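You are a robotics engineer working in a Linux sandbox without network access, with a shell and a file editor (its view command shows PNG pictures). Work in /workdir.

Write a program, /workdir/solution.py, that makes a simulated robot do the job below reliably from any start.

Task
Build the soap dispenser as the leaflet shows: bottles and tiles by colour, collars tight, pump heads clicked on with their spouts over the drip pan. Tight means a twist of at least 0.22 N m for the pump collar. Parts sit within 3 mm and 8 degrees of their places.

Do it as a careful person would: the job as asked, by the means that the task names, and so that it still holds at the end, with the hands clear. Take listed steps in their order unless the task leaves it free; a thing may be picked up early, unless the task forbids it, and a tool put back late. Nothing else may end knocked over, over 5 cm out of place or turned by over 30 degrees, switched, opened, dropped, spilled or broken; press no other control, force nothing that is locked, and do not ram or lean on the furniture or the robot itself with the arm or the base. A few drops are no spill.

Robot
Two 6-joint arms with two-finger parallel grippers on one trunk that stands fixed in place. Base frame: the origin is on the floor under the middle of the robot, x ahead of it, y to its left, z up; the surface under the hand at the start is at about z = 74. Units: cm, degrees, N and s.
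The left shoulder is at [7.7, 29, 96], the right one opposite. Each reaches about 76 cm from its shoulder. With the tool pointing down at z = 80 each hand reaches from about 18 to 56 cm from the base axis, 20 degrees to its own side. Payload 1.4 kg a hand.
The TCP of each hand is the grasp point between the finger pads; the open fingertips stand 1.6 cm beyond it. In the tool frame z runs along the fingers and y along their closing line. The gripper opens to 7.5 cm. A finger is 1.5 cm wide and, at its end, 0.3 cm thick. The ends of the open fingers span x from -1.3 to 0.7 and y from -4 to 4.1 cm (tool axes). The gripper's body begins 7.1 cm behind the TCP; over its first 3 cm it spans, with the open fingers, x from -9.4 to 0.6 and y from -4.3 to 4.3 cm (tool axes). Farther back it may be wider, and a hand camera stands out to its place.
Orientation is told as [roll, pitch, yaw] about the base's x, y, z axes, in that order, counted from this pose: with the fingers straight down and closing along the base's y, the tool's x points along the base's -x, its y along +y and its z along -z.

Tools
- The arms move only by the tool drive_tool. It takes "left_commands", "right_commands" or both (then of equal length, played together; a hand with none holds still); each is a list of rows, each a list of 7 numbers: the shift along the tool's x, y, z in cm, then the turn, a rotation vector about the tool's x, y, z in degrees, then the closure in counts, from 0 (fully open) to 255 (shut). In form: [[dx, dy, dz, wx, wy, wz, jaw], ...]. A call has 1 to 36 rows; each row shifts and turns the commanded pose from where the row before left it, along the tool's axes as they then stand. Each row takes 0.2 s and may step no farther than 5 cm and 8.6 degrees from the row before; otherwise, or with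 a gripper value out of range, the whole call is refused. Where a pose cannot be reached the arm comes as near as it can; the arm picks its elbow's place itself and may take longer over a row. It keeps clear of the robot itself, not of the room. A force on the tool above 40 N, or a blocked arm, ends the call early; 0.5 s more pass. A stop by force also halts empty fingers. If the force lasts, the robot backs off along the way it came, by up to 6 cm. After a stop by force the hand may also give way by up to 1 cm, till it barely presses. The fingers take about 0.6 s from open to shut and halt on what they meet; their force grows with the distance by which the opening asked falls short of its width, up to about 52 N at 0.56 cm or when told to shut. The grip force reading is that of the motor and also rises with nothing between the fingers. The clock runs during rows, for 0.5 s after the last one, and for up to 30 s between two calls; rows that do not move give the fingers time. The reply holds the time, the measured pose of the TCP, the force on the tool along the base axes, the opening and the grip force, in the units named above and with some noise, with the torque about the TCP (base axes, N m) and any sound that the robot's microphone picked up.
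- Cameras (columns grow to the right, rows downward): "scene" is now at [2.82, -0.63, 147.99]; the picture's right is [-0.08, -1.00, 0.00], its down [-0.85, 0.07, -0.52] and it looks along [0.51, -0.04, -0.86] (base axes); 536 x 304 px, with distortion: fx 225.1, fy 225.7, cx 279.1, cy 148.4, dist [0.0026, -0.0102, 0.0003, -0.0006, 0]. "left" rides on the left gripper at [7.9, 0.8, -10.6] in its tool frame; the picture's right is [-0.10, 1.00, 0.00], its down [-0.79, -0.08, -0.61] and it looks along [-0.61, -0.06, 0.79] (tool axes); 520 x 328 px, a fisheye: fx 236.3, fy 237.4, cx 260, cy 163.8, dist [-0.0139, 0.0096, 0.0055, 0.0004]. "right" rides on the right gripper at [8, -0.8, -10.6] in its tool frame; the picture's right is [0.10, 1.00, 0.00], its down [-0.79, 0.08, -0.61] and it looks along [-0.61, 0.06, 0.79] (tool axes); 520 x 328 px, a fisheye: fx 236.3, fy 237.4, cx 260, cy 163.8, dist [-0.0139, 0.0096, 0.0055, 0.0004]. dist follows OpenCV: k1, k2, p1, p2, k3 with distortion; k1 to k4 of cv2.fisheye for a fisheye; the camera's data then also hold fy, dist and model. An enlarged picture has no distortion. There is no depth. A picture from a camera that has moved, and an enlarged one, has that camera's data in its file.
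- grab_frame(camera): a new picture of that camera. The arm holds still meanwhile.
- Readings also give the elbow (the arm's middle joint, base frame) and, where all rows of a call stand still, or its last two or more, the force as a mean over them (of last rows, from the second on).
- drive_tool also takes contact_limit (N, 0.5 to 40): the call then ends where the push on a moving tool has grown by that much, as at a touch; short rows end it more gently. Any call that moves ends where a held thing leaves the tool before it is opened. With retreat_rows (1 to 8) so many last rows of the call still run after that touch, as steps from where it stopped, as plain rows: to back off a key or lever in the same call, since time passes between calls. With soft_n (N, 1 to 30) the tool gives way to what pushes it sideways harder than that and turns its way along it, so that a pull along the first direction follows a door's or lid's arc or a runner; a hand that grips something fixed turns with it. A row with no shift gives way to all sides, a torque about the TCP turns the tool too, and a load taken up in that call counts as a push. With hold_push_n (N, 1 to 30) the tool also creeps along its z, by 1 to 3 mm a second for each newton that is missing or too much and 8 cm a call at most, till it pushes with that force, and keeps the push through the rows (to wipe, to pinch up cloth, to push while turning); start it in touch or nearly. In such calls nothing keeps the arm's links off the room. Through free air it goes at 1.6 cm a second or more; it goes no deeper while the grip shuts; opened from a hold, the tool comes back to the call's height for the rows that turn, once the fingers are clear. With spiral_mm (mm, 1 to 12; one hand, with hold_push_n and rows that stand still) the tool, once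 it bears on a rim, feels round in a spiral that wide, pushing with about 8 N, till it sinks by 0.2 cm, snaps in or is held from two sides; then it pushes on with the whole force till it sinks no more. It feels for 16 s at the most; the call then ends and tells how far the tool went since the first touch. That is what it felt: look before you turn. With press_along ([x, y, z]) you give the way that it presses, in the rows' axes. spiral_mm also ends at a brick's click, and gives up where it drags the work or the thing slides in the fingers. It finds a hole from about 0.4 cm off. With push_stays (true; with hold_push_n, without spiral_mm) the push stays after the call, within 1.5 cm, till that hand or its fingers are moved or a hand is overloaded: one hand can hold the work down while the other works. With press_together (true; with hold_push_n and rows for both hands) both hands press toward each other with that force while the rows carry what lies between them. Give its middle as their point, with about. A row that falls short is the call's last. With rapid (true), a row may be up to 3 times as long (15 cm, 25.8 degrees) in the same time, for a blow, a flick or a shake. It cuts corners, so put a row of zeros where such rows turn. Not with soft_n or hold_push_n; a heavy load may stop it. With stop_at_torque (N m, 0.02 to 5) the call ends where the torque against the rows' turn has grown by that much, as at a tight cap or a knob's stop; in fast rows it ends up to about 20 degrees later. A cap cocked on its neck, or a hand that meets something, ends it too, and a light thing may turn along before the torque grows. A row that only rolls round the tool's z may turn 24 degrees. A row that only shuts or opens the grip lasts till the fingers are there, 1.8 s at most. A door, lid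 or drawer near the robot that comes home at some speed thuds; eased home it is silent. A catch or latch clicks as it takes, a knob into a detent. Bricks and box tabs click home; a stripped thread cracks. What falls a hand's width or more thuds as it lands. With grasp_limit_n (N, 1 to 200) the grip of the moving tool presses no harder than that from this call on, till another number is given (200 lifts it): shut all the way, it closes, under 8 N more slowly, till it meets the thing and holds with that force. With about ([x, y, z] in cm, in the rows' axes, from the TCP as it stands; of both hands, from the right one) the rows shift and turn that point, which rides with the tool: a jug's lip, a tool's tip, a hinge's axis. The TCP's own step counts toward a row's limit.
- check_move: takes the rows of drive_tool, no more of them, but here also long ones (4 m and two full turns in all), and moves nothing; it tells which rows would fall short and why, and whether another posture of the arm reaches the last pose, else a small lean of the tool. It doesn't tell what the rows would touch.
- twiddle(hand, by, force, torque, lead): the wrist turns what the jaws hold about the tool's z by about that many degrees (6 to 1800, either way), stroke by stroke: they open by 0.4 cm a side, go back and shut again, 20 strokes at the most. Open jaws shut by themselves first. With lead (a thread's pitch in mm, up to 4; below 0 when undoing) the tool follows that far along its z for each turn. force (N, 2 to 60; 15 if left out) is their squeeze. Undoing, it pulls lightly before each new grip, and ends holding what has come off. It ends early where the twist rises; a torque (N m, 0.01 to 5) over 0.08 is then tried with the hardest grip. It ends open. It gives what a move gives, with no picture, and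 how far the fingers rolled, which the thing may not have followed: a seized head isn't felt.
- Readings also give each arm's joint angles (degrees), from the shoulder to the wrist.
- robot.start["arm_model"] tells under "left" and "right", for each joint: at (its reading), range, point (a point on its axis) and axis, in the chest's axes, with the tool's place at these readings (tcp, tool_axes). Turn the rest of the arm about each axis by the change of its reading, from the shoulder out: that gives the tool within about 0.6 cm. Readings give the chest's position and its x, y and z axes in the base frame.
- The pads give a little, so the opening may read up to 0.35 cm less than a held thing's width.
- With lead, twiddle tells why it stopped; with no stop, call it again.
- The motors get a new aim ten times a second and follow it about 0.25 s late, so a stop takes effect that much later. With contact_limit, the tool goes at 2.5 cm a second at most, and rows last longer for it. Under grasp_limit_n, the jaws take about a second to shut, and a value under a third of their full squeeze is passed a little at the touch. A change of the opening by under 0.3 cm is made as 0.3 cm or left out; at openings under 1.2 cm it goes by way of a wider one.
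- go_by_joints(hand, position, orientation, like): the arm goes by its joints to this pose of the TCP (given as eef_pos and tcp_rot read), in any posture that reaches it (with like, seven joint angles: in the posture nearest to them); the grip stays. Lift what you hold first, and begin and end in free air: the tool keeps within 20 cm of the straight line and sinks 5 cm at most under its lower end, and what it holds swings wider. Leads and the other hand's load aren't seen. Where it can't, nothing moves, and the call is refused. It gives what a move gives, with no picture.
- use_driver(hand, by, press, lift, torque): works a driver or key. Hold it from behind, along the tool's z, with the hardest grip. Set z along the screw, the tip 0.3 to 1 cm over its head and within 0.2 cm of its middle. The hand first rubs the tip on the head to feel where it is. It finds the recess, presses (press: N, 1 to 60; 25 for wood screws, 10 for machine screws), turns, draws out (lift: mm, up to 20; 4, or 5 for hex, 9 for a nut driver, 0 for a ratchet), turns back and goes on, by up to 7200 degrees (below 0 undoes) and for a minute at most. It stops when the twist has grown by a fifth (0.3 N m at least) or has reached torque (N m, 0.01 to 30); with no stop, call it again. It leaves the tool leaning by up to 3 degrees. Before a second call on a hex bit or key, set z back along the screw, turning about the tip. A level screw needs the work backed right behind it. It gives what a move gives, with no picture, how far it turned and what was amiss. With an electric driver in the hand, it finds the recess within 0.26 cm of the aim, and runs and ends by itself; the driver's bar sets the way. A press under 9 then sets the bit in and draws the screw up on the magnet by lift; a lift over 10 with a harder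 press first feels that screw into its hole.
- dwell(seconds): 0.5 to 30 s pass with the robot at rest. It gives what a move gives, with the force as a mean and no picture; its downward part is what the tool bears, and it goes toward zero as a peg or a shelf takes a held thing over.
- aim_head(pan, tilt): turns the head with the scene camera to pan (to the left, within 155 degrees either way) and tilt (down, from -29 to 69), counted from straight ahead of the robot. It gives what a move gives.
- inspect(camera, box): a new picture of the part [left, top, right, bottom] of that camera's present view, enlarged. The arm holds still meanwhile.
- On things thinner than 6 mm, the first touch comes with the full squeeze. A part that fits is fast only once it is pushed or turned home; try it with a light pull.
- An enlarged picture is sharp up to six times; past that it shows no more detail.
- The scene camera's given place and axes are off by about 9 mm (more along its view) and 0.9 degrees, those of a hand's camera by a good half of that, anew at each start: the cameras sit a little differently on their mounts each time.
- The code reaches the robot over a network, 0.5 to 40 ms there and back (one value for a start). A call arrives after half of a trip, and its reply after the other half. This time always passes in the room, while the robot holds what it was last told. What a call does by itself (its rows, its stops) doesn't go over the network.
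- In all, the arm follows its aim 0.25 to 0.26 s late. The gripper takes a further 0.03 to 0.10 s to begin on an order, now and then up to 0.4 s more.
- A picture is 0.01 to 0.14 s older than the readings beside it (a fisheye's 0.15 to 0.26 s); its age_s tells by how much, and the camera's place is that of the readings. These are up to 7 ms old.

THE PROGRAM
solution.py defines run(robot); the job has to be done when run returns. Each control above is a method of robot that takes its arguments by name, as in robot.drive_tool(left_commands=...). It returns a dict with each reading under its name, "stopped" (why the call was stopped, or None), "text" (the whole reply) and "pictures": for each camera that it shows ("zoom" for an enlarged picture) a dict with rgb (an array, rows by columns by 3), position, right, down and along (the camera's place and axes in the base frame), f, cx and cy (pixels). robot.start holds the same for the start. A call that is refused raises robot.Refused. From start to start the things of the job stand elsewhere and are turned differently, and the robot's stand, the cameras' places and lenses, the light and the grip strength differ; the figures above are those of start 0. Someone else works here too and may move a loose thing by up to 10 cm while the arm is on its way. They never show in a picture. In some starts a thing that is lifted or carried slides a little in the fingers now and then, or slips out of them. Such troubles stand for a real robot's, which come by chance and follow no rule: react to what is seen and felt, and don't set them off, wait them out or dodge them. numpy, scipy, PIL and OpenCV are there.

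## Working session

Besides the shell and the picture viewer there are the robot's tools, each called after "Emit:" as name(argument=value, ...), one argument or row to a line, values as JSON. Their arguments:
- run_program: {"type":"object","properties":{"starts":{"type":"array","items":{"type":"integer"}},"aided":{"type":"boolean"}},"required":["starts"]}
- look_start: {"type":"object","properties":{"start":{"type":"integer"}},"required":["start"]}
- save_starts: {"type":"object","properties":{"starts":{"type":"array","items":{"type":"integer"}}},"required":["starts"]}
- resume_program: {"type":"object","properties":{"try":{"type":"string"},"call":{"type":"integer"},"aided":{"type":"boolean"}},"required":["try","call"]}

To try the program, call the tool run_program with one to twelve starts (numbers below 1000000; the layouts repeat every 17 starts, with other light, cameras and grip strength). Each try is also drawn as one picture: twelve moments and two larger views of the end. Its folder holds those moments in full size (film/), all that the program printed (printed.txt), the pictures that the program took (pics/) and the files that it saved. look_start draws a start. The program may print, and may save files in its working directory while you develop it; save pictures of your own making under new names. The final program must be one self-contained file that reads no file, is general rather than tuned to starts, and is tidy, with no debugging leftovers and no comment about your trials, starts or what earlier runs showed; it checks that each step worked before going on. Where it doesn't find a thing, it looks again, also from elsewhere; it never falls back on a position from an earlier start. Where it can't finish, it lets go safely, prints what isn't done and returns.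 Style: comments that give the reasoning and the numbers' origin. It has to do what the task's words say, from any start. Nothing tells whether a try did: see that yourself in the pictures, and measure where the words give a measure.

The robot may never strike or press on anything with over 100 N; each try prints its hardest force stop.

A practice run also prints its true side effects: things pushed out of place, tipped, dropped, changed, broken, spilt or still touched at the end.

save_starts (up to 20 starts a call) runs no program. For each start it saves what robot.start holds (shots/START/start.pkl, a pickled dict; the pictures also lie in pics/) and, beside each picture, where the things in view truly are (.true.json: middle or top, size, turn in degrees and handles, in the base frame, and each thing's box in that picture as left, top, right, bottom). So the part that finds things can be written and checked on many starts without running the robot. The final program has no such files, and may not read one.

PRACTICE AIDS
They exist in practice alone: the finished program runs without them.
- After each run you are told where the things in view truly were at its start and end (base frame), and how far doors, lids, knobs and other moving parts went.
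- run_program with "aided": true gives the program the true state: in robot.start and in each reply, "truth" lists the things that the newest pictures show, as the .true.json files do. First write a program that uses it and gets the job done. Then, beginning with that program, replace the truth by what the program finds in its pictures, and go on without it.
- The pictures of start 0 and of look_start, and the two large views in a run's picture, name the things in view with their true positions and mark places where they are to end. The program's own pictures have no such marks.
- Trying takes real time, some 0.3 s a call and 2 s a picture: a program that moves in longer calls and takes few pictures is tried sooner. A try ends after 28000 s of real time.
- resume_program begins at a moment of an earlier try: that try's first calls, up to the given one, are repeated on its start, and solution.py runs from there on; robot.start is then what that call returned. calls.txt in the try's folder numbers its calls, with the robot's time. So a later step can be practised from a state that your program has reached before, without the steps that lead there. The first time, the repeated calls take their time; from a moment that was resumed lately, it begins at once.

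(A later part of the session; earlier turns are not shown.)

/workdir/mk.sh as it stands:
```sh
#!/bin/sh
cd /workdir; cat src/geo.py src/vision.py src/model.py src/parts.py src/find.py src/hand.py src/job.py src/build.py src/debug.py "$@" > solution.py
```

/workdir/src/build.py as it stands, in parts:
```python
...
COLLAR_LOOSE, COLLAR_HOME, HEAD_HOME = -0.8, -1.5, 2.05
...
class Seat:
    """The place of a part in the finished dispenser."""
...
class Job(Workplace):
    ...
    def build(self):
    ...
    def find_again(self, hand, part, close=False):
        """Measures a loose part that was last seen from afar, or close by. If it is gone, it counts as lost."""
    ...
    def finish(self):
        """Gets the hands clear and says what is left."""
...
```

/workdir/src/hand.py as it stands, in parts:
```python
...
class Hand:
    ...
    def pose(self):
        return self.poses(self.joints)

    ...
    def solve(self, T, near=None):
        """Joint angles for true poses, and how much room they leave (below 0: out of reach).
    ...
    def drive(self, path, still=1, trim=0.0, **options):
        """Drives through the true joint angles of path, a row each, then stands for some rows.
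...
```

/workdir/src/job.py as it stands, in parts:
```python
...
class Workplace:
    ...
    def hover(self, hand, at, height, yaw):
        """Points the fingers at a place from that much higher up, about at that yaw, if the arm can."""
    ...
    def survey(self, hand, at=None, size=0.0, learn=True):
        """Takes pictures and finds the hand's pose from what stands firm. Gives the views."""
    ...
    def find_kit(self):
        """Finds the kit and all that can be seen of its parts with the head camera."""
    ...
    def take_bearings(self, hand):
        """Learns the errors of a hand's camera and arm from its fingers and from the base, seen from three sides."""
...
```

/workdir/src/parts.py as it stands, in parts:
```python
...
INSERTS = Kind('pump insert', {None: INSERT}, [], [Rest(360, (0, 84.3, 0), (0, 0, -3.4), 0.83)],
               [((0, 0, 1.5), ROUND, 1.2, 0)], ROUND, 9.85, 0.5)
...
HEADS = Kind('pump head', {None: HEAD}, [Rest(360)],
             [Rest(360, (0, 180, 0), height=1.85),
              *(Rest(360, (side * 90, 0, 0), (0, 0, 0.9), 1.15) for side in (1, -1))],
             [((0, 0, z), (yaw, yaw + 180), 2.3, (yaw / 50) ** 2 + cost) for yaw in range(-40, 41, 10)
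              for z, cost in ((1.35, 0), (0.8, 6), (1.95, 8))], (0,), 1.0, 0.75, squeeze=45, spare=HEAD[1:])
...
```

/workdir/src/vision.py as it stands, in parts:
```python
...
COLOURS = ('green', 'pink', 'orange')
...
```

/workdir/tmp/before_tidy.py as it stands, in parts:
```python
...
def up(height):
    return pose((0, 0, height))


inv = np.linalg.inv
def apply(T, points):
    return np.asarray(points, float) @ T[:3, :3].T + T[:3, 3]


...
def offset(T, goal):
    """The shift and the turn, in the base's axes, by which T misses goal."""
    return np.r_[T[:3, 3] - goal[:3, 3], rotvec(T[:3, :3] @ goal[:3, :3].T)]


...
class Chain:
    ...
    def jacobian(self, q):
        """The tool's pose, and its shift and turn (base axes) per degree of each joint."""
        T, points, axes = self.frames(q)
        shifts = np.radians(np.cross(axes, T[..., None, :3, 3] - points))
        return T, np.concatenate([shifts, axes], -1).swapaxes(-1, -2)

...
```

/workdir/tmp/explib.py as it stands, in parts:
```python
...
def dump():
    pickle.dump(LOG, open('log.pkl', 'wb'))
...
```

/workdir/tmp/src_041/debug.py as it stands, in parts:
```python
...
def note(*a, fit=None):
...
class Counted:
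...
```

View /workdir/runs/042_start318/film.png

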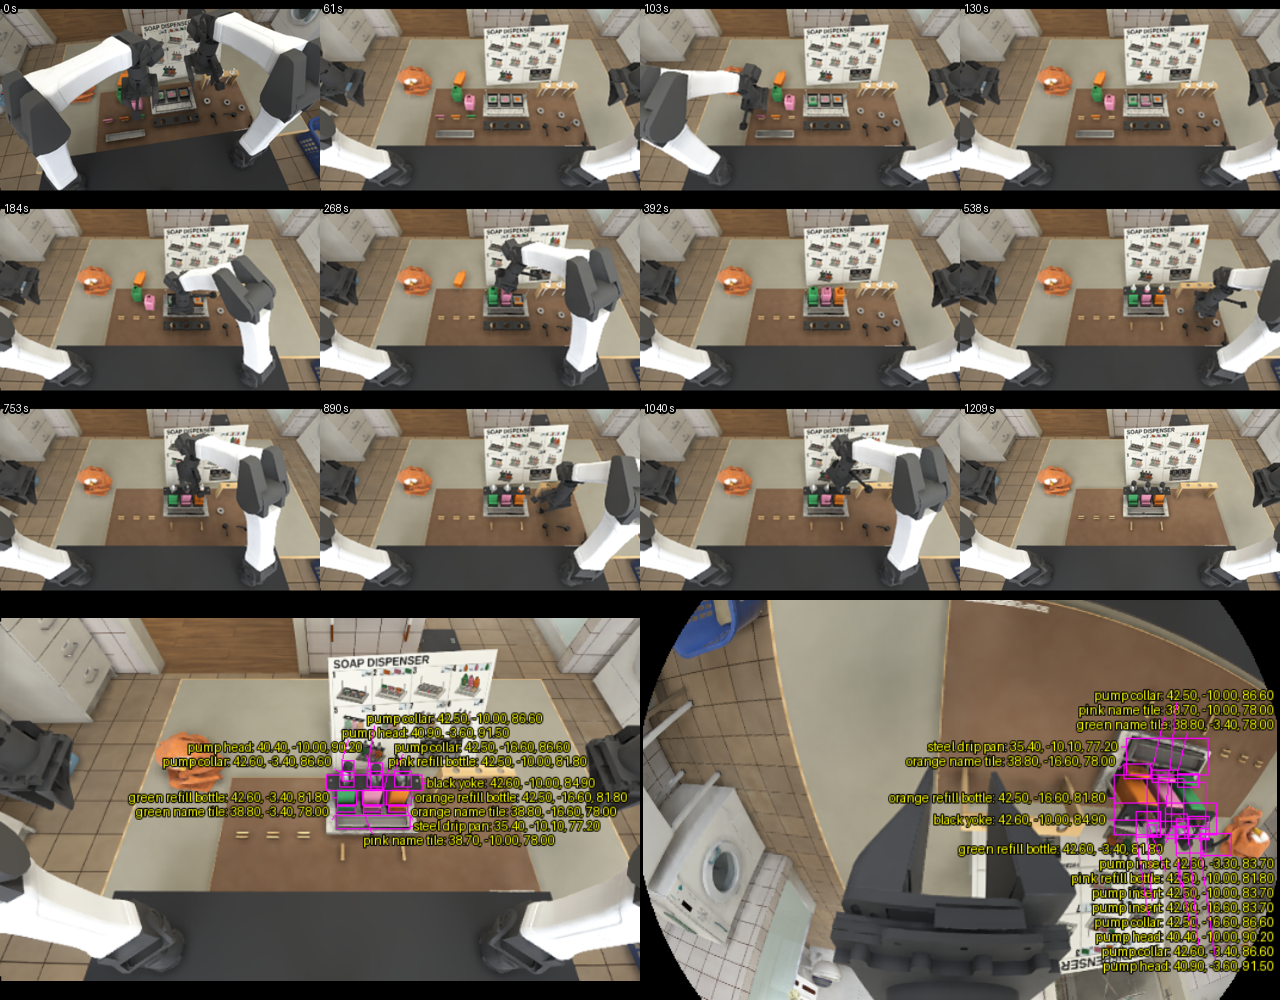

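```bash
cd /workdir; ls runs/042_start318; ls runs/042_start318/pics | tail -40; tail -75 runs/042_start318/calls.txt | cut -c1-220; cat src/debug.py; cat ck.sh
```

```text
calls.txt
film
film.png
pics
printed.txt
solution.py
794_right.json
794_right.png
795_zoom.json
795_zoom.png
797_right.json
797_right.png
798_zoom.json
798_zoom.png
802_right.json
802_right.png
803_zoom.json
803_zoom.png
805_right.json
805_right.png
806_zoom.json
806_zoom.png
812_right.json
812_right.png
813_zoom.json
813_zoom.png
815_right.json
815_right.png
816_zoom.json
816_zoom.png
818_right.json
818_right.png
819_zoom.json
819_zoom.png
823_right.json
823_right.png
824_zoom.json
824_zoom.png
826_right.json
826_right.png
827_zoom.json
827_zoom.png
836_right.json
836_right.png
837_zoom.json
837_zoom.png
711 1102.1 s drive_tool
712 1102.1 s grab_frame
713 1102.1 s inspect
714 1108.7 s drive_tool
715 1108.7 s grab_frame
716 1108.7 s inspect
717 1110.8 s drive_tool
718 1110.8 s grab_frame
719 1110.9 s inspect
720 1112.6 s drive_tool
721 1114.3 s drive_tool
722 1118.3 s drive_tool
723 1118.3 s grab_frame
724 1118.3 s inspect
725 1120.4 s drive_tool
726 1120.4 s grab_frame
727 1120.4 s inspect
728 1121.8 s drive_tool
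729 1122.7 s drive_tool
730 1123.8 s drive_tool
731 1125.0 s drive_tool
732 1126.1 s drive_tool
733 1127.2 s drive_tool
734 1128.3 s drive_tool
735 1129.6 s drive_tool
736 1131.1 s drive_tool
737 1132.9 s drive_tool
738 1132.9 s grab_frame
739 1132.9 s inspect
740 1157.0 s drive_tool
741 1157.0 s grab_frame
742 1157.1 s inspect
743 1159.1 s drive_tool
744 1159.1 s grab_frame
745 1159.1 s inspect
746 1160.8 s drive_tool
747 1162.5 s drive_tool
748 1167.7 s drive_tool
749 1167.7 s grab_frame
750 1167.7 s inspect
751 1169.6 s drive_tool
752 1169.6 s grab_frame
753 1169.6 s inspect
754 1170.6 s drive_tool
755 1171.6 s drive_tool
756 1172.5 s drive_tool
757 1173.8 s drive_tool
758 1175.5 s drive_tool
759 1175.5 s grab_frame
760 1175.5 s inspect
761 1183.4 s drive_tool
762 1183.4 s grab_frame
763 1183.4 s inspect
764 1185.5 s drive_tool
765 1185.5 s grab_frame
766 1185.5 s inspect
767 1187.0 s drive_tool
768 1188.7 s drive_tool
769 1193.3 s drive_tool
770 1193.3 s grab_frame
771 1193.3 s inspect
772 1195.3 s drive_tool
773 1195.3 s grab_frame
774 1195.3 s inspect
775 1196.6 s drive_tool
776 1197.5 s drive_tool
777 1198.4 s drive_tool
778 1199.5 s drive_tool
779 1200.6 s drive_tool
780 1201.8 s drive_tool
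781 1203.7 s drive_tool
782 1205.4 s drive_tool
783 1205.4 s grab_frame
784 1205.4 s inspect
785 1209.3 s drive_tool
import pickle, time
np.set_printoptions(precision=2, suppress=True, linewidth=250)
_S = []; _N = [0]; _T = [0.0]; _CALLS = [0]
def note(*a, fit=None):
    tag = ''
    if fit is not None and getattr(fit, 'seen', None) and hasattr(fit, 'found') and len(fit.found) == sum(len(e['uv']) for _, e in fit.seen):
        _N[0] += 1; tag = f'[f{_N[0]:03d}]'; ims = []; n0 = 0
        for v, e in fit.seen:
            im = np.zeros((max(x.rgb.shape[0] for x, _ in fit.seen), v.rgb.shape[1], 3), np.uint8); im[:v.rgb.shape[0]] = v.rgb
            for i, u in enumerate(e['uv']):
                cv2.circle(im, tuple(np.rint(u * 16).astype(int)), 12, (0, 255, 0) if fit.found[n0 + i] else (255, 0, 0), -1, cv2.LINE_AA, 4)
            n0 += len(e['uv']); ims.append(im)
        pickle.dump(fit.args, open(f'f{_N[0]:03d}.pkl', 'wb'))
        cv2.imwrite(f'f{_N[0]:03d}.jpg', np.hstack(ims)[..., ::-1], [1, 88])
    print(f'{_T[0]:.0f}', *[round(float(x), 2) if isinstance(x, (float, np.floating)) else x for x in a], tag, file=open('say.txt', 'a'))
def trace(h, T, n, options):
    r = h.reply; _T[0] = r['time_s']
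    extra = [k for k in r if not k.startswith(('left', 'right', 'chest', 'head')) and k not in ('text', 'pictures', 'stopped', 'time_s', 'truth')]
    note('   >', h.name[0], n, h.pose[:3, 3], 'lag', h.reading[:3, 3] - T[:3, 3], rotvec(h.reading[:3, :3] @ T[:3, :3].T), 'F', h.force, 'M', np.array(r[h.name + '_moment']), 'w', h.width, r[h.name + '_grasp_force'], options or '', r['stopped'] or '', *[(k, r[k]) for k in extra])
class Counted:
    def __init__(s, robot): s._r = robot; s.start = robot.start; s.Refused = robot.Refused
    def __getattr__(s, k):
        f = getattr(s._r, k)
        def g(**kw):
            _CALLS[0] += 1
            return f(**kw)
        return g
import io, types
def _named():
    out = {}
    for k, v in list(globals().items()):
        if isinstance(v, type) and v.__module__ == Job.__module__ or isinstance(v, Kind): out[id(v)] = k
        if isinstance(v, Kind):
            for i, r in enumerate(v.rests + v.tumbles): out[id(r.stand)] = f'({k}.rests + {k}.tumbles)[{i}].stand'
    out.update(_REG)
    return out
def checkpoint(job, tag):
    names = _named()
    class P(pickle.Pickler):
        def persistent_id(s, o):
            return 'robot' if o is job.robot else 'None' if isinstance(o, Fit) else names.get(id(o))
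    for h in job.hands: h.reply = {k: v for k, v in h.reply.items() if k != 'pictures'}
    P(open(f'ck{_CALLS[0]}.pkl', 'wb')).dump((job, _CALLS[0], _N[0])); note('CHECKPOINT', _CALLS[0], tag, 'cpu', time.process_time())
def restore(robot, data):
    class U(pickle.Unpickler):
        def persistent_load(s, k): return robot if k == 'robot' else eval(k)
    job, _CALLS[0], _N[0] = U(io.BytesIO(data)).load()
    for k, v in dict(ghosts=[], origin=None).items(): job.__dict__.setdefault(k, v)
    for p in job.parts: p.__dict__.setdefault('turns', (0, 180) if p.kind is TILES and p.last is not None else p.kind.turns)
    for p in job.parts: p.__dict__.setdefault('refusals', 0); p.__dict__.setdefault('gape', 1.6); p.__dict__.setdefault('doubtful', False); p.top = Part(p.kind, p.colour).top
    return job
def told(job, hand, goal):
    if 'truth' in job.robot.start:
        r = job.robot.grab_frame(camera=hand.name)
        near = sorted(r.get('truth', []), key=lambda t: np.linalg.norm(np.array(t['centre']) - goal[:3, 3]))
        word = hand.held.kind.name if hand.held else ''
        note('TRUTH', [(t['name'], t['centre'], t['yaw'], t['tilt']) for t in near if word.split(' ')[-1] in t['name']][:2])

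def _registry():
    out = {}
    for k, v in list(globals().items()):
        if k.isupper() and k[0] != '_':
            for kk, vv in ([(k, v)] + [(f'{k}[{a!r}]', b) for a, b in (v.items() if isinstance(v, dict) else enumerate(v) if isinstance(v, list) else ())]):
                if isinstance(vv, list) and vv and isinstance(vv[0], Solid): out[id(vv)] = kk
    out[id(TILES.rests[0].stand)] = 'TILES.rests[0].stand'
    return out
_REG = _registry(); _vi = View.__init__; _fi = Fit.__init__
def _v(s, picture, T=None):
    _vi(s, picture, T); s.meta = {k: v for k, v in picture.items() if k != 'rgb'}; s.call = _CALLS[0]
def _f(s, views, bodies, others, pivot, prior, **kw):
    enc = lambda B: [(_REG[id(a)], T) for a, T in B if id(a) in _REG]
    s.args = dict(views=[(v.call, v.meta, v.T.copy()) for v in views], bodies=enc(bodies), others=enc(others), pivot=pivot, prior=prior, kw=kw)
    _fi(s, views, bodies, others, pivot, prior, **kw)
View.__init__ = _v; Fit.__init__ = _f

#!/bin/sh
# ck.sh run n [seats] : writes tmp/ck.py with the checkpoint embedded
python3 -c "
import base64;print('import base64\nST = base64.b64decode(%r)' % base64.b64encode(open('/workdir/runs/$1/ck$2.pkl','rb').read()))
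print('''def run(robot):
    robot = Counted(robot)
    job = restore(robot, ST)
    job.seats = job.seats[:${3:-99}]
    try:
        job.build()
    except Trouble as why:
        print(why)
    job.finish()''')" > /workdir/tmp/ck.py
/workdir/mk.sh /workdir/tmp/ck.py $4
```

```bash
cd /workdir && sed -n 672,716p runs/042_start318/calls.txt | tr '\n' ';'; ls runs/042_start318/pics/*zoom.png | tail -24; cat tmp/load.py; cat mont.py
```

```text
672 1051.6 s drive_tool;673 1052.9 s drive_tool;674 1054.0 s drive_tool;675 1055.5 s drive_tool;676 1057.3 s drive_tool;677 1057.3 s grab_frame;678 1057.3 s inspect;679 1067.5 s drive_tool;680 1067.5 s grab_frame;681 1067.5 s inspect;682 1069.5 s drive_tool;683 1069.5 s grab_frame;684 1069.5 s inspect;685 1071.0 s drive_tool;686 1072.7 s drive_tool;687 1078.1 s drive_tool;688 1078.1 s grab_frame;689 1078.1 s inspect;690 1080.1 s drive_tool;691 1080.1 s grab_frame;692 1080.2 s inspect;693 1081.4 s drive_tool;694 1082.3 s drive_tool;695 1083.4 s drive_tool;696 1084.5 s drive_tool;697 1085.6 s drive_tool;698 1086.8 s drive_tool;699 1087.9 s drive_tool;700 1089.0 s drive_tool;701 1090.1 s drive_tool;702 1091.2 s drive_tool;703 1092.3 s drive_tool;704 1093.4 s drive_tool;705 1094.6 s drive_tool;706 1096.5 s drive_tool;707 1097.4 s drive_tool;708 1099.1 s drive_tool;709 1099.1 s grab_frame;710 1099.1 s inspect;711 1102.1 s drive_tool;712 1102.1 s grab_frame;713 1102.1 s inspect;714 1108.7 s drive_tool;715 1108.7 s grab_frame;716 1108.7 s inspect;runs/042_start318/pics/670_zoom.png
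runs/042_start318/pics/673_zoom.png
runs/042_start318/pics/729_zoom.png
runs/042_start318/pics/732_zoom.png
runs/042_start318/pics/735_zoom.png
runs/042_start318/pics/740_zoom.png
runs/042_start318/pics/743_zoom.png
runs/042_start318/pics/762_zoom.png
runs/042_start318/pics/765_zoom.png
runs/042_start318/pics/768_zoom.png
runs/042_start318/pics/771_zoom.png
runs/042_start318/pics/776_zoom.png
runs/042_start318/pics/779_zoom.png
runs/042_start318/pics/791_zoom.png
runs/042_start318/pics/795_zoom.png
runs/042_start318/pics/798_zoom.png
runs/042_start318/pics/803_zoom.png
runs/042_start318/pics/806_zoom.png
runs/042_start318/pics/813_zoom.png
runs/042_start318/pics/816_zoom.png
runs/042_start318/pics/819_zoom.png
runs/042_start318/pics/824_zoom.png
runs/042_start318/pics/827_zoom.png
runs/042_start318/pics/837_zoom.png
import os; os.environ['OMP_NUM_THREADS']='1'; os.environ['OPENBLAS_NUM_THREADS']='1'
import json
for f in ('src/geo.py','src/vision.py','src/model.py','src/parts.py','src/find.py','src/hand.py','src/job.py','src/build.py','src/debug.py','tmp/dbg.py','tmp/ba.py'): exec(compile(open(f).read(),f,'exec'))
def note(*a,**k): pass
class FakeRobot:
    def __init__(s,st):
        s.start=pickle.load(open(f'shots/{st}/start.pkl','rb')); tr={}
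        for c in('scene','left','right'):
            for t in json.load(open(f'shots/{st}/pics/000_{c}.true.json'))['things']: tr[(t['name'],round(t['centre'][0]),round(t['centre'][1]))]=t
        s.truth=list(tr.values())
import glob
def replay(run,n):
    a=pickle.load(open(f'runs/{run}/f{n:03d}.pkl','rb')); V=[]
    for call,meta,T in a['views']:
        fs=sorted((x for x in glob.glob(f'runs/{run}/pics/*.png') if not os.path.basename(x).startswith('000')),key=lambda x:int(os.path.basename(x).split('_')[0]))
        cs=[int(l.split()[0]) for l in open(f'runs/{run}/calls.txt') if 'grab' in l or 'inspect' in l]
        f=[fs[len(fs)-len(cs)+cs.index(call)]]
        V.append(View(dict(meta,rgb=cv2.imread(f[0])[...,::-1]),T))
    dec=lambda B:[(eval(k),T) for k,T in B]
    return V,dec(a['bodies']),dec(a['others']),a['pivot'],a['prior']
def ckload(run,n):
    class R: pass
    return restore(R(),open(f'runs/{run}/ck{n}.pkl','rb').read())
def cks(run,word): return [int(l.split()[2]) for l in open(f'runs/{run}/say.txt') if 'CHECKPOINT' in l and word in l]
import sys
from PIL import Image
def mont(files,out,cols=2,scale=1.0):
    ims=[Image.open(f).convert('RGB') for f in files]
    ims=[i.resize((int(i.width*scale),int(i.height*scale)),Image.LANCZOS) for i in ims]
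    w=max(i.width for i in ims);h=max(i.height for i in ims)
    rows=(len(ims)+cols-1)//cols
    M=Image.new('RGB',(w*cols,h*rows))
    for k,i in enumerate(ims): M.paste(i,((k%cols)*w,(k//cols)*h))
    M.save(out)
if __name__=='__main__':
    mont(sys.argv[4:],sys.argv[1],int(sys.argv[2]),float(sys.argv[3]))
```

```bash
cd /workdir && P=runs/042_start318/pics; python3 mont.py tmp/m.png 4 0.9 $P/{729,732,735,740,743,762,765,791}_zoom.png; python3 -c "
from PIL import Image; print(Image.open('/workdir/tmp/m.png').size)"
```

```text
(1872, 936)
```

View /workdir/tmp/m.png

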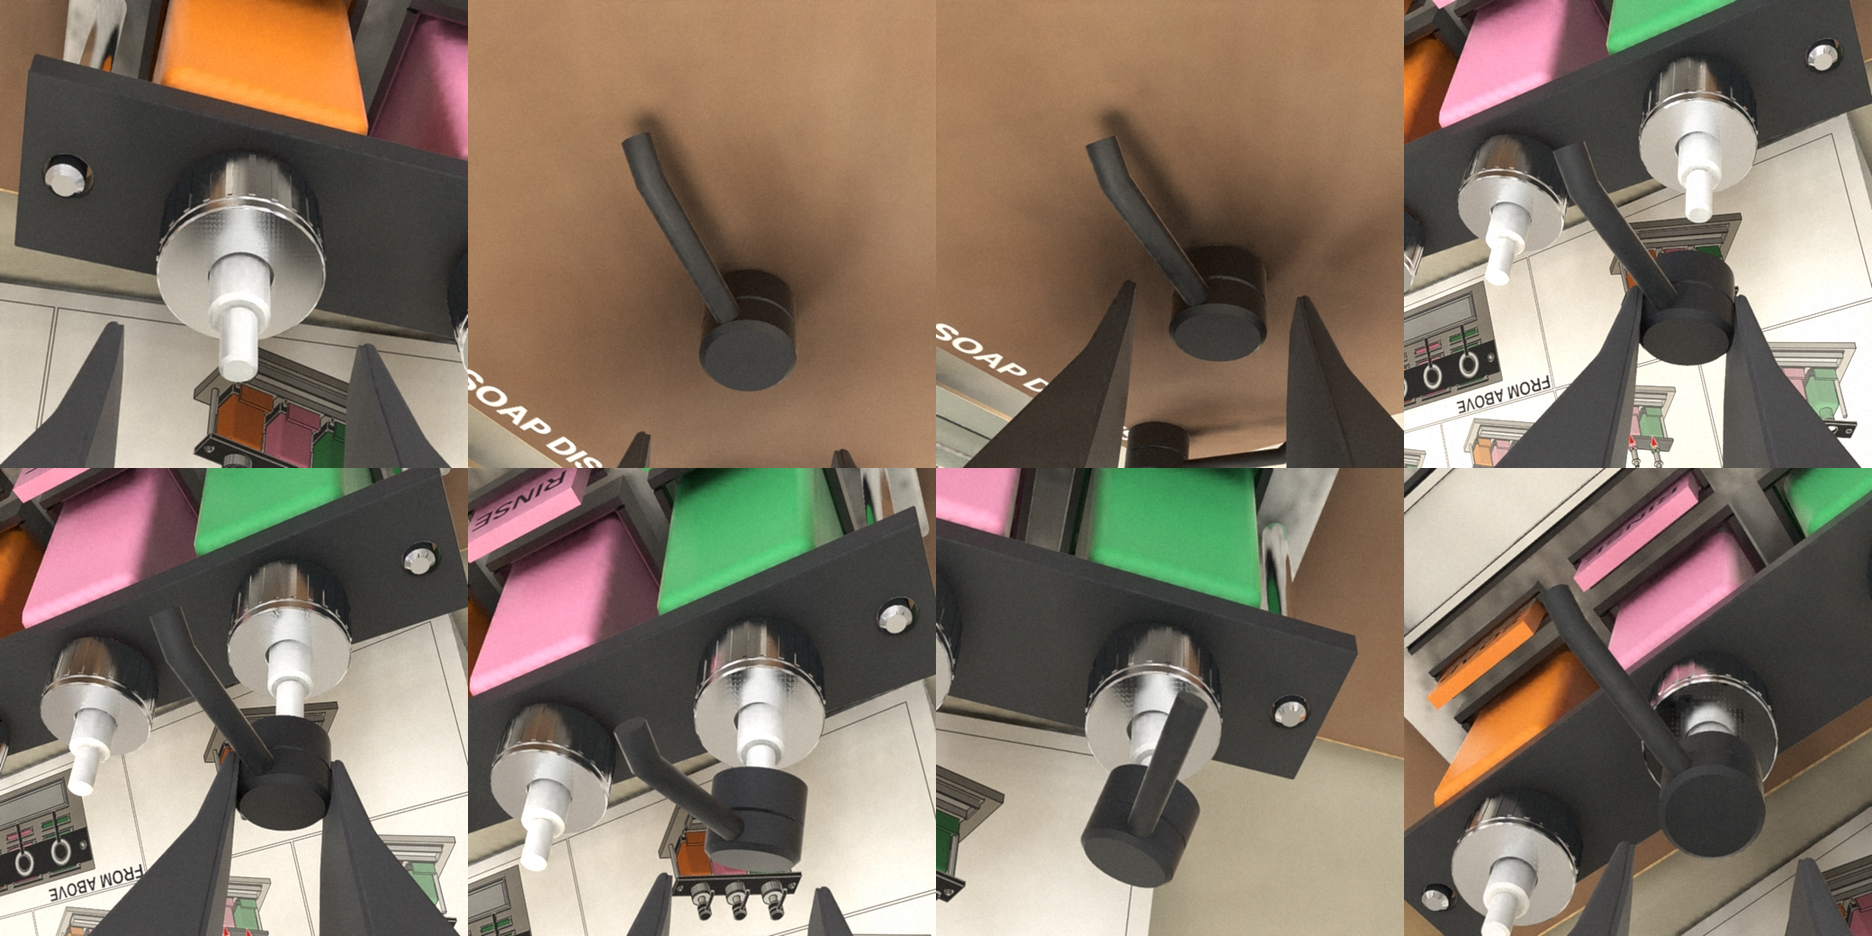

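```bash
cd /workdir && for r in runs/039_start*; do echo $r; grep -E ' click | eased |RESULT pump head|felt' $r/say.txt | tail -32 | awk '/felt/{f=$0;next} {if(f){print f;f=""} print}' | cut -c1-110; done | head -150
```

```text
runs/039_start204
1106 click 15.15 [ 0.35 -0.13  0.71 -1.69 -2.33  0.04]  
1107 click 16.6 [ 0.3  -0.16  0.66 -2.07 -2.93 -0.04]  
1108 click 18.59 [ 0.29 -0.14  0.59 -2.38 -3.47 -0.05]  
1109 click 20.29 [ 0.28 -0.17  0.52 -2.55 -3.84 -0.05]  
1110 click 22.85 [ 0.25 -0.19  0.45 -2.64 -4.3  -0.07]  
1111 click 24.1 [ 0.2  -0.16  0.33 -2.75 -4.47 -0.07]  
1112 click 24.62 [ 0.13 -0.14  0.18 -2.9  -4.87 -0.09]  
1114 click 25.02 [ 0.11 -0.09 -0.07 -2.95 -4.96 -0.06]  
1115 click 26.91 [ 0.1  -0.08 -0.36 -3.01 -5.04 -0.07]  
1116 click 23.86 [ 0.11 -0.15 -0.76 -3.34 -5.29 -0.17] snap 
1119 eased 5.85 [ 0.33 -0.13 -0.22 -0.87 -1.18 -0.13] 
1122 RESULT pump head [ 0.03 -0.02  0.06  0.24  0.17  1.58] 
1151 felt [ 0.29  0.09  0.73  0.25 -0.65 -0.03] 
1152 click 7.9 [ 0.3   0.08  0.57  0.42 -1.06 -0.08]  
1153 click 9.98 [ 0.26  0.19  0.49  0.7  -1.61  0.03]  
1154 click 11.42 [ 0.27  0.23  0.39  1.   -2.16  0.01]  
1156 click 12.88 [ 0.26  0.17  0.32  1.16 -2.42 -0.04]  
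1157 click 14.52 [ 0.28  0.16  0.23  1.46 -2.96 -0.06]  
1158 click 13.91 [ 0.28  0.15 -0.03  1.56 -3.16 -0.07]  
1159 click 16.3 [ 0.21  0.13 -0.2   1.81 -3.59 -0.07] snap 
1161 eased 0.69 [ 0.31  0.15  0.03  0.26 -0.66 -0.16] 
1164 RESULT pump head [-0.02  0.09  0.04  0.32 -1.    1.27] 
1205 felt [ 0.11  0.05 -0.15 -0.21 -0.38 -0.23] 
1208 RESULT pump head [ 0.07  0.04 -0.03 -0.74  0.04 -0.36] 
1237 felt [ 0.01  0.08  0.5   0.01 -0.41  0.12] 
1238 click 10.66 [ 0.03  0.08  0.39  0.02 -0.51  0.19]  
1240 click 13.0 [ 0.1   0.1   0.3   0.11 -0.82  0.3 ]  
1241 click 14.48 [ 0.16  0.05  0.21  0.26 -1.22  0.25]  
1242 click 13.49 [ 0.17  0.03 -0.02  0.36 -1.42  0.26]  
1243 click 16.87 [ 0.11  0.   -0.2   0.48 -1.72  0.25] snap 
1245 eased 2.26 [ 0.15  0.07 -0.07  0.14 -0.84  0.29] 
1248 RESULT pump head [ 0.05  0.07  0.02  0.09 -1.58  0.17] 
runs/039_start206
986 felt [ 0.26 -0.17  0.57 -0.63 -0.92 -0.04] 
987 click 9.35 [ 0.24 -0.18  0.4  -0.8  -1.35 -0.04]  
988 click 10.56 [ 0.25 -0.14  0.35 -1.06 -1.77  0.  ]  
989 click 10.51 [ 0.23 -0.12  0.12 -1.16 -1.94  0.01]  
990 click 12.14 [ 0.23 -0.09 -0.1  -1.27 -2.23  0.05] snap 
992 eased 2.09 [ 0.2  -0.14 -0.01 -0.4  -0.73 -0.01] 
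994 RESULT pump head [ 0.   -0.06  0.05 -0.29 -0.56 -0.35] 
1022 felt [ 0.03  0.04  0.55  0.43 -0.23 -0.02] 
1024 click 10.53 [ 0.02  0.02  0.45  0.56 -0.41 -0.02]  
1025 click 12.91 [ 0.03  0.02  0.34  0.62 -0.5  -0.02]  
1026 click 14.94 [ 0.05  0.03  0.22  0.74 -0.67  0.01]  
1027 click 13.43 [ 0.05  0.03  0.03  0.72 -0.64  0.02]  
1028 click 17.19 [ 0.06  0.03 -0.22  0.94 -0.93  0.03] snap 
1030 eased 1.86 [ 0.07  0.1  -0.07  0.51 -0.31  0.08] 
1033 RESULT pump head [-0.04  0.04  0.13  0.29 -0.89 -0.14] 
1061 felt [ 0.28 -0.01  0.65  0.14 -0.68  0.37] 
1062 click 7.89 [ 0.34 -0.05  0.54 -0.34 -1.2   0.41]  
1064 click 9.38 [ 0.29 -0.03  0.41 -0.48 -1.76  0.35]  
1065 click 11.44 [ 0.3  -0.06  0.3  -0.55 -2.49  0.34]  
1066 click 9.69 [ 0.21 -0.05  0.01 -0.69 -2.65  0.19] snap 
1067 eased 0.27 [ 0.29 -0.01  0.13 -0.   -0.65  0.24] 
1070 RESULT pump head [-0.02  0.01  0.05  0.42  0.02  0.52] 
runs/039_start207
1027 click 6.38 [ 0.24  0.    0.6  -0.48 -1.12  0.01]  
1028 click 8.91 [ 0.19 -0.08  0.48 -0.63 -1.42 -0.09]  
1029 click 9.77 [ 0.21 -0.09  0.39 -0.83 -1.81 -0.09]  
1030 click 12.1 [ 0.2  -0.11  0.27 -0.94 -2.2  -0.1 ]  
1032 click 10.85 [ 0.17 -0.09  0.04 -1.04 -2.4  -0.1 ]  
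1033 click 12.62 [ 0.2  -0.08 -0.14 -1.14 -2.69 -0.06] snap 
1034 eased -0.74 [ 0.15  0.02  0.07 -0.2  -0.69 -0.03] 
1037 RESULT pump head [ 0.02  0.05  0.07 -0.01 -0.39 -0.8 ] 
1090 felt [-0.   -0.   -0.17 -0.1   0.02  0.06] 
1092 RESULT pump head [-0.03 -0.02 -0.07  0.69 -0.06 -0.32] 
1123 felt [ 0.41 -0.07  0.44 -0.52 -1.29  0.51] 
1124 click 7.34 [ 0.39 -0.05  0.4  -0.81 -1.93  0.51]  
1125 click 9.37 [ 0.38 -0.06  0.3  -0.88 -2.45  0.57]  
1126 click 10.96 [ 0.35 -0.08  0.22 -0.89 -3.07  0.69]  
1127 click 11.93 [ 0.33 -0.09  0.16 -1.12 -3.7   0.75]  
1128 click 12.7 [ 0.32 -0.09  0.12 -1.22 -4.14  0.88]  
1129 click 12.47 [ 0.27 -0.12 -0.03 -1.29 -4.76  0.97]  
1130 click 12.27 [ 0.26 -0.08 -0.18 -1.47 -5.1   1.03] snap 
1133 eased 0.7 [ 0.38 -0.05  0.13 -0.32 -1.19  0.51] 
1136 RESULT pump head [-0.03 -0.04  0.13 -0.2  -2.09  0.6 ] 
1182 felt [-0.01 -0.02 -0.06  0.16  0.25  0.02] 
1184 RESULT pump head [-0.01  0.21 -0.11  1.32 -0.72 -0.18] 
1210 felt [ 0.34  0.1   0.69  0.29 -1.09  0.06] 
1211 click 7.51 [ 0.3   0.13  0.48  0.41 -1.53  0.07]  
1212 click 7.75 [ 0.28  0.11  0.46  0.65 -2.08  0.05]  
1213 click 10.36 [ 0.3   0.11  0.31  0.83 -2.52  0.03]  
1214 click 11.03 [ 0.3   0.1   0.27  0.84 -3.03 -0.05]  
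1215 click 12.67 [ 0.3   0.11  0.16  1.11 -3.57 -0.04]  
1216 click 12.03 [ 0.26  0.09 -0.03  1.19 -4.   -0.09]  
1218 click 12.85 [ 0.27  0.08 -0.21  1.37 -4.43 -0.11] snap 
1220 eased 0.11 [ 0.31  0.09  0.05  0.22 -1.23 -0.  ] 
1222 RESULT pump head [ 0.07 -0.    0.11 -0.12 -1.65  0.07] 
runs/039_start209
1034 felt [ 0.34 -0.04  0.82 -0.01 -1.14  0.23] 
1036 click 12.62 [ 0.36 -0.02  0.79 -0.09 -1.64  0.24]  
1037 click 10.24 [ 0.2   0.01  0.35 -0.02 -1.84  0.2 ]  
1038 click 11.87 [ 0.21 -0.06  0.27 -0.1  -2.14  0.14]  
1039 click 11.93 [ 0.18 -0.06  0.05 -0.15 -2.44  0.14]  
1040 click 13.24 [ 0.21 -0.05 -0.17 -0.26 -2.74  0.09] snap 
1042 eased 1.88 [ 0.24  0.02 -0.07  0.04 -0.97  0.01] 
1045 RESULT pump head [ 0.01  0.01  0.07  0.19 -2.13 -0.27] 
1071 felt [ 0.18  0.08  0.58  0.21 -1.   -0.51] 
1072 click 8.96 [ 0.2   0.08  0.5   0.44 -1.34 -0.52]  
1073 click 10.57 [ 0.2   0.09  0.41  0.65 -1.68 -0.51]  
1074 click 12.7 [ 0.2   0.08  0.27  0.76 -1.96 -0.53]  
1076 click 10.94 [ 0.18  0.09  0.01  0.92 -2.12 -0.5 ] snap 
1077 eased 0.04 [ 0.21  0.04  0.12  0.28 -1.   -0.36] 
1080 RESULT pump head [-0.04  0.08  0.1   0.01 -1.39 -0.24] 
1103 felt [ 0.12  0.11  0.62  0.41 -0.65 -0.29] 
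1104 click 7.22 [ 0.18  0.09  0.53  0.63 -1.09 -0.31]  
1105 click 8.77 [ 0.26  0.12  0.49  0.8  -1.47 -0.33]  
1106 click 9.88 [ 0.23  0.11  0.4   1.14 -2.07 -0.32]  
1108 click 10.92 [ 0.28  0.14  0.34  1.36 -2.53 -0.33]  
1109 click 11.12 [ 0.24  0.15  0.11  1.6  -2.83 -0.29]  
1110 click 12.83 [ 0.23  0.09 -0.06  1.9  -3.09 -0.24] snap 
1112 eased 1.32 [ 0.28  0.27  0.13  0.8  -1.04  0.08] 
1115 RESULT pump head [ 0.06  0.02  0.15  0.44 -1.36  1.31] 
runs/039_start210
1042 felt [ 0.04  0.02  0.5  -0.36 -0.47 -0.01] 
1044 click 5.25 [ 0.05  0.02  0.39 -0.4  -0.57 -0.06]  
1045 click 10.8 [-0.03 -0.14  0.27 -0.39 -0.77 -0.18]  
1046 click 13.55 [ 0.06 -0.04  0.14 -0.58 -1.03 -0.12]  
1047 click 15.62 [ 0.08 -0.05  0.06 -0.71 -1.29 -0.12]  
1048 click 14.48 [ 0.07 -0.04 -0.18 -0.71 -1.3  -0.13] snap 
1050 eased 1.66 [ 0.1  -0.08 -0.01 -0.48 -0.83 -0.15] 
1053 RESULT pump head [ 0.04 -0.08  0.11  0.22 -0.12 -0.09] 
1080 felt [ 0.19  0.06  0.57  0.48 -0.5  -0.32] 
1081 click 4.91 [ 0.19  0.09  0.53  0.58 -0.88 -0.24]  
1082 click 9.59 [ 0.26  0.14  0.46  0.84 -1.34 -0.24]  
1083 click 11.04 [ 0.27  0.16  0.39  1.04 -2.01 -0.27]  
1084 click 13.51 [ 0.27  0.15  0.25  1.26 -2.38 -0.22]  
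1086 click 14.04 [ 0.26  0.15  0.21  1.53 -2.76 -0.23]  
1087 click 13.7 [ 0.22  0.11  0.01  1.77 -3.11 -0.23]  
1088 click 14.51 [ 0.19  0.09 -0.23  1.97 -3.39 -0.24] snap 
1090 eased 0.97 [ 0.34  0.11  0.04  0.54 -1.11 -0.25] 
1092 RESULT pump head [-0.01  0.03  0.06  0.2  -0.57  0.51] 
1132 felt [-0.14  0.15 -0.16  0.16  0.29  0.32] 
1135 RESULT pump head [-0.1   0.03  0.01 -0.08 -0.19 -0.2 ] 
1155 felt [ 0.03 -0.04  0.72 -0.27 -0.08 -0.51] 
1156 click 5.87 [ 0.06 -0.02  0.52 -0.16 -0.28 -0.52]  
1157 click 5.87 [ 0.03  0.08  0.46  0.02 -0.7  -0.31]  
1158 click 10.07 [ 0.04  0.09  0.33  0.07 -0.88 -0.29]  
1160 click 10.82 [ 0.07  0.03  0.19  0.12 -1.11 -0.1 ]  
1161 click 12.66 [ 0.07 -0.02  0.06  0.22 -1.31 -0.15]  
1162 click 13.49 [ 0.09 -0.01 -0.25  0.26 -1.4  -0.13] snap 
1163 eased 0.94 [ 0.14 -0.   -0.09  0.11 -0.64 -0.13] 
1166 RESULT pump head [ 0.07  0.02  0.06 -0.2  -0.44  0.18] 
runs/039_start212
1044 felt [ 0.29  0.09  0.64  0.38 -0.91 -0.08] 
1045 click 9.68 [ 0.25  0.16  0.56  0.62 -1.26  0.  ]  
1046 click 12.67 [ 0.29  0.15  0.4   0.93 -1.79 -0.06]  
1047 click 12.99 [ 0.27  0.13  0.35  1.27 -2.31 -0.06]  
1048 click 14.53 [ 0.3   0.14  0.27  1.55 -2.74 -0.06]  
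```

View /workdir/runs/042_start313/film.png

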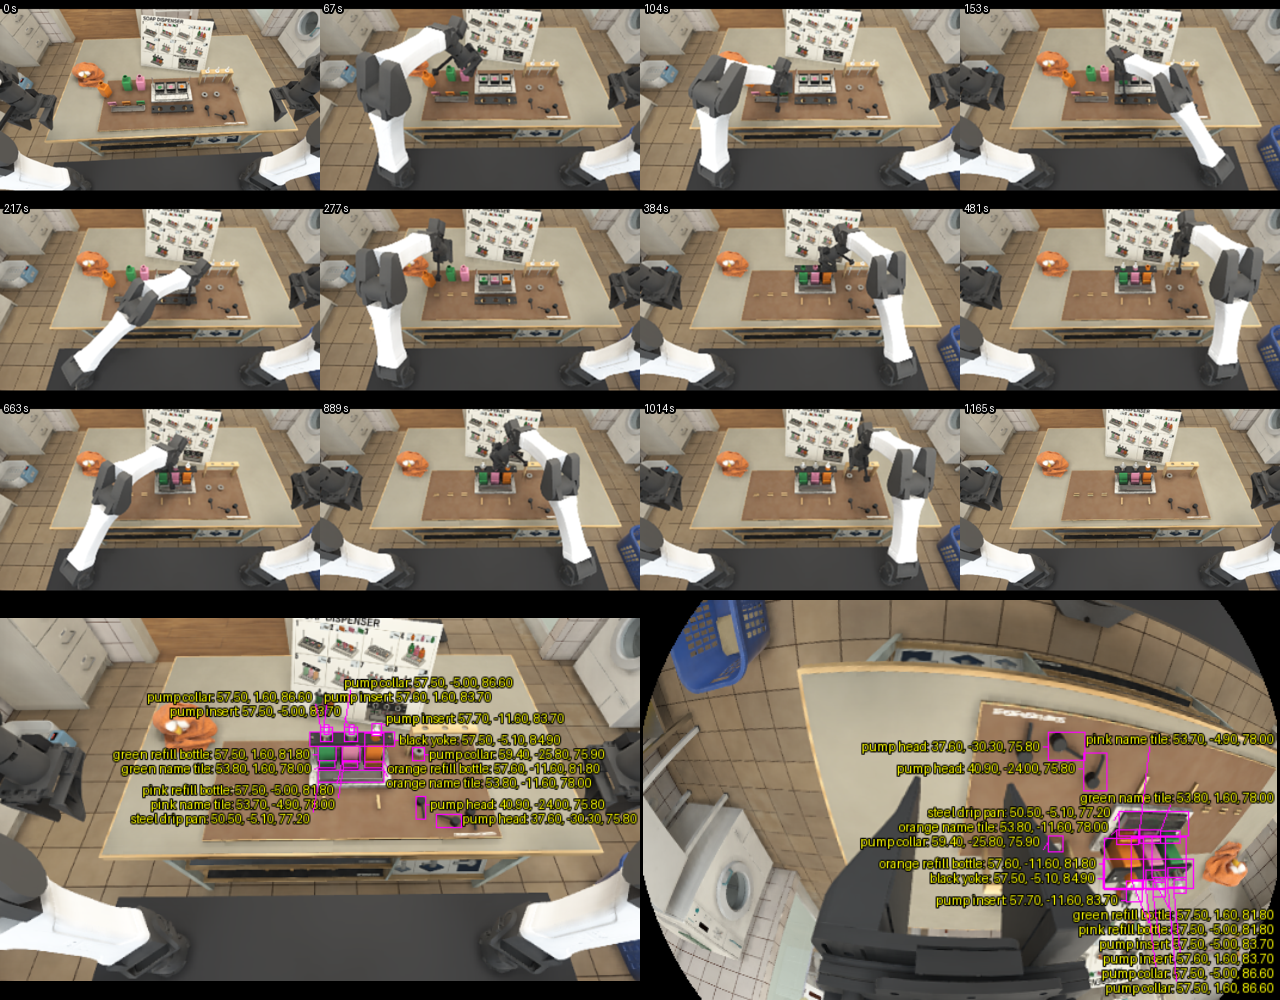

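```bash
cd /workdir && for f in runs/0[23]*/say.txt runs/04*/say.txt; do awk -v f=$f '/ click /{l=$0;n++} / eased /{ if (l !~ /snap/) print f, "NOSNAP", l; else print "ok", n, l; n=0}' $f; done > tmp/o.txt; grep -c ^ok tmp/o.txt; grep NOSNAP tmp/o.txt; grep ^ok tmp/o.txt | awk '{print int($5)}' | sort -n | uniq -c | tr '\n' ';'; echo; grep -B1 -E ' click | eased ' runs/039_start207/say.txt | tail -36 | cut -c1-200; P=runs/042_start307; grep -n . $P/printed.txt; ls $P/pics/*zoom.png | tail -32 | xargs -n1 basename | tr '\n' ' '
```

```text
44
runs/039_start220/say.txt NOSNAP 1257 click 16.74 [ 0.28  0.11 -0.13  2.78 -7.89 -0.97]  
runs/040_start2/say.txt NOSNAP 1302 click 16.48 [ 0.25 -0.15 -0.07 -4.42 -7.75 -0.05]  
runs/040_start7/say.txt NOSNAP 1857 click 13.74 [ 0.28  0.13 -0.15  4.38 -7.41  0.06]  
runs/040_start7/say.txt NOSNAP 1882 click 16.88 [ 0.28  0.19 -0.39  4.86 -7.66  0.19]  
runs/040_start7/say.txt NOSNAP 1974 click 20.07 [ 0.46  0.03 -0.31  2.53 -8.18 -0.76]  
runs/041_start10/say.txt NOSNAP 3466 click 19.03 [  0.38  -0.11   0.27  -4.55 -10.55   3.6 ]  
runs/041_start2/say.txt NOSNAP 789 click 20.06 [ 0.32 -0.09 -0.26 -3.82 -8.24  0.78]  
runs/041_start5/say.txt NOSNAP 941 click 15.46 [ 0.32 -0.17 -0.07 -4.69 -7.69 -0.3 ]  
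runs/041_start5/say.txt NOSNAP 974 click 20.35 [ 0.36 -0.21 -0.29 -5.22 -8.22 -0.21]  
runs/041_start7/say.txt NOSNAP 927 click 17.0 [ 0.19  0.18 -0.3   4.1  -6.03  0.1 ]  
runs/041_start7/say.txt NOSNAP 1015 click 20.83 [ 0.23  0.22 -0.24  3.88 -6.75  0.51]  
      2 9;      4 10;      3 11;     10 12;      5 13;      7 14;      5 15;      5 16;      1 17;      1 20;      1 23;
1034    > l 6 [56.43  5.89 91.23] lag [0.11 0.01 0.44] [-0.14 -0.64  0.04] F [-7.96  3.71 -0.74] M [0.03 0.02 0.04] w 2.16 50.1   
1034 eased -0.74 [ 0.15  0.02  0.07 -0.2  -0.69 -0.03] 
--
1124    > l 3 [56.57 -0.82 91.49] lag [ 0.55 -0.12  1.02] [-0.77 -1.87  0.32] F [ 0.22 -1.14  7.34] M [ 0.01 -0.05  0.03] w 2.2 50.0   
1124 click 7.34 [ 0.39 -0.05  0.4  -0.81 -1.93  0.51]  
1125    > l 3 [56.54 -0.83 91.39] lag [ 0.76 -0.15  1.23] [-0.84 -2.39  0.4 ] F [ 2.02 -1.67  9.37] M [0.05 0.06 0.09] w 2.2 49.5   
1125 click 9.37 [ 0.38 -0.06  0.3  -0.88 -2.45  0.57]  
1126    > l 3 [56.49 -0.85 91.3 ] lag [ 0.94 -0.21  1.45] [-0.9  -3.01  0.57] F [ 2.29 -2.58 10.96] M [0.06 0.08 0.  ] w 2.2 50.3   
1126 click 10.96 [ 0.35 -0.08  0.22 -0.89 -3.07  0.69]  
1127    > l 3 [56.45 -0.86 91.24] lag [ 1.1  -0.26  1.7 ] [-1.1  -3.65  0.6 ] F [ 2.09 -2.3  11.93] M [ 0.07  0.11 -0.03] w 2.2 49.9   
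1127 click 11.93 [ 0.33 -0.09  0.16 -1.12 -3.7   0.75]  
1128    > l 3 [56.42 -0.85 91.19] lag [ 1.27 -0.31  1.96] [-1.24 -4.08  0.8 ] F [ 0.74 -1.37 12.7 ] M [ 0.11  0.07 -0.03] w 2.2 50.6   
1128 click 12.7 [ 0.32 -0.09  0.12 -1.22 -4.14  0.88]  
1129    > l 3 [56.36 -0.88 91.04] lag [ 1.4  -0.38  2.11] [-1.29 -4.7   0.86] F [-0.18 -0.47 12.47] M [0.11 0.1  0.03] w 2.2 49.5   
1129 click 12.47 [ 0.27 -0.12 -0.03 -1.29 -4.76  0.97]  
1130    > l 3 [56.33 -0.83 90.88] lag [ 1.54 -0.39  2.27] [-1.51 -5.04  0.98] F [ 0.02 -0.72 12.27] M [0.13 0.08 0.  ] w 2.2 50.2   ('heard', 'snap') 
1130 click 12.27 [ 0.26 -0.08 -0.18 -1.47 -5.1   1.03] snap 
1133    > l 9 [56.59 -0.84 91.24] lag [ 0.34 -0.1   0.56] [-0.33 -1.13  0.41] F [-7.66  4.78  0.7 ] M [ 0.   -0.07  0.09] w 2.2 49.7   
1133 eased 0.7 [ 0.38 -0.05  0.13 -0.32 -1.19  0.51] 
--
1211    > r 3 [56.79 -7.29 91.38] lag [0.5  0.13 0.74] [ 0.33 -1.61 -0.05] F [5.05 2.51 7.51] M [-0.01  0.04  0.03] w 2.2 49.8   
1211 click 7.51 [ 0.3   0.13  0.48  0.41 -1.53  0.07]  
1212    > r 3 [56.76 -7.31 91.35] lag [0.66 0.15 1.02] [ 0.54 -2.17 -0.04] F [4.14 2.24 7.75] M [-0.04  0.01  0.01] w 2.2 49.6   
1212 click 7.75 [ 0.28  0.11  0.46  0.65 -2.08  0.05]  
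1213    > r 3 [56.77 -7.32 91.2 ] lag [0.85 0.21 1.17] [ 0.73 -2.62 -0.07] F [ 3.04  1.94 10.36] M [-0.01  0.05  0.  ] w 2.2 50.1   
1213 click 10.36 [ 0.3   0.11  0.31  0.83 -2.52  0.03]  
1214    > r 3 [56.75 -7.33 91.17] lag [1.   0.3  1.44] [ 0.74 -3.15 -0.12] F [ 2.31  1.05 11.03] M [-0.03  0.02  0.03] w 2.2 50.2   
1214 click 11.03 [ 0.3   0.1   0.27  0.84 -3.03 -0.05]  
1215    > r 3 [56.73 -7.33 91.05] lag [1.17 0.35 1.63] [ 0.98 -3.7  -0.09] F [ 1.04  0.98 12.67] M [0.01 0.01 0.05] w 2.2 50.5   
1215 click 12.67 [ 0.3   0.11  0.16  1.11 -3.57 -0.04]  
1216    > r 3 [56.68 -7.36 90.85] lag [1.3  0.39 1.73] [ 1.08 -4.14 -0.18] F [ 1.4   0.74 12.03] M [-0.03  0.01  0.03] w 2.2 50.2   
1216 click 12.03 [ 0.26  0.09 -0.03  1.19 -4.   -0.09]  
1218    > r 3 [56.68 -7.37 90.68] lag [1.45 0.45 1.86] [ 1.32 -4.54 -0.15] F [ 0.41  0.33 12.85] M [-0.1   0.07  0.03] w 2.2 50.1   ('heard', 'snap') 
1218 click 12.85 [ 0.27  0.08 -0.21  1.37 -4.43 -0.11] snap 
1220    > r 8 [56.81 -7.32 90.95] lag [0.3  0.08 0.46] [ 0.13 -1.31 -0.01] F [-6.26 -2.9   0.11] M [-0.02 -0.11 -0.06] w 2.2 50.3   
1220 eased 0.11 [ 0.31  0.09  0.05  0.22 -1.23 -0.  ] 
1:pink pump head: the pump head is not where it was
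2:The dispenser is built.
668_zoom.png 671_zoom.png 723_zoom.png 728_zoom.png 731_zoom.png 734_zoom.png 739_zoom.png 742_zoom.png 745_zoom.png 765_zoom.png 768_zoom.png 771_zoom.png 791_zoom.png 795_zoom.png 801_zoom.png 802_zoom.png 803_zoom.png 804_zoom.png 805_zoom.png 806_zoom.png 809_zoom.png 812_zoom.png 815_zoom.png 818_zoom.png 823_zoom.png 826_zoom.png 841_zoom.png 844_zoom.png 847_zoom.png 852_zoom.png 855_zoom.png 867_zoom.png 
```

```bash
cd /workdir && cat > tmp/x5.py <<'E'

SOFT = np.degrees(1 / np.array([330, 330, 330, 33, 33, 33.]))
LOG = []
def press(hand, T, force):
    q = hand.solve(T, hand.joints)[0]
    q = q - SOFT * np.degrees(hand.chain.jacobian(q)[1][2]) / 100 * force
    n = int(np.abs(q - hand.aimed).max() / 0.7) + 1
    return hand.drive(np.linspace(hand.aimed, q, n + 1)[1:], still=2)
def click(self, hand, goal):
    T = up(0.4) @ goal @ inv(hand.hold); L = []
    for force in [*range(6, 38, 3), 20, 8, 1]:
        ok = press(hand, T, force)
        true = None
        if force % 2 == 0 or force == 1:
            true = self.survey(hand, learn=False)[0].T @ inv(hand.mount)
        L.append(dict(force=force, aim=hand.aim.copy(), motors=hand.motors.copy(), joints=hand.joints, pose=hand.pose, true=true, F=hand.force, M=hand.torque, J=hand.chain.jacobian(hand.motors)[1], ok=ok, heard=hand.heard, hold=hand.hold, goal=goal))
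        note('click', force, ok, hand.force, offset(hand.pose @ hand.hold, goal), None if true is None else offset(true @ hand.hold, goal), hand.heard)
    LOG.append(L); pickle.dump(LOG, open('press.pkl', 'wb'))
    return True
Job.click = click
def run(robot):
    robot = Counted(robot)
    job = Job(robot)
    job.find_kit()
    hand = job.hands[1]
    job.take_bearings(hand)
    job.hands[0].solve = lambda T, near=None: (np.zeros((*T.shape[:-2], 6)), np.full(T.shape[:-2], -5.0))
    for p, c in zip([p for p in job.parts if p.kind is INSERTS][::2], COLOURS):
        job.hover(hand, apply(p.T, (0, 0, 3)), 8, 0)
        job.find_again(hand, p); job.find_again(hand, p, True)
        p.built = True
        job.seats.append(Seat(HEADS, c, pose(apply(p.T, (0, 0, HEAD_HOME)))))
    try:
        job.build()
    except Trouble as why:
        print(why)
    job.finish()
E
./mk.sh tmp/x5.py
```

```text
(no output)
```

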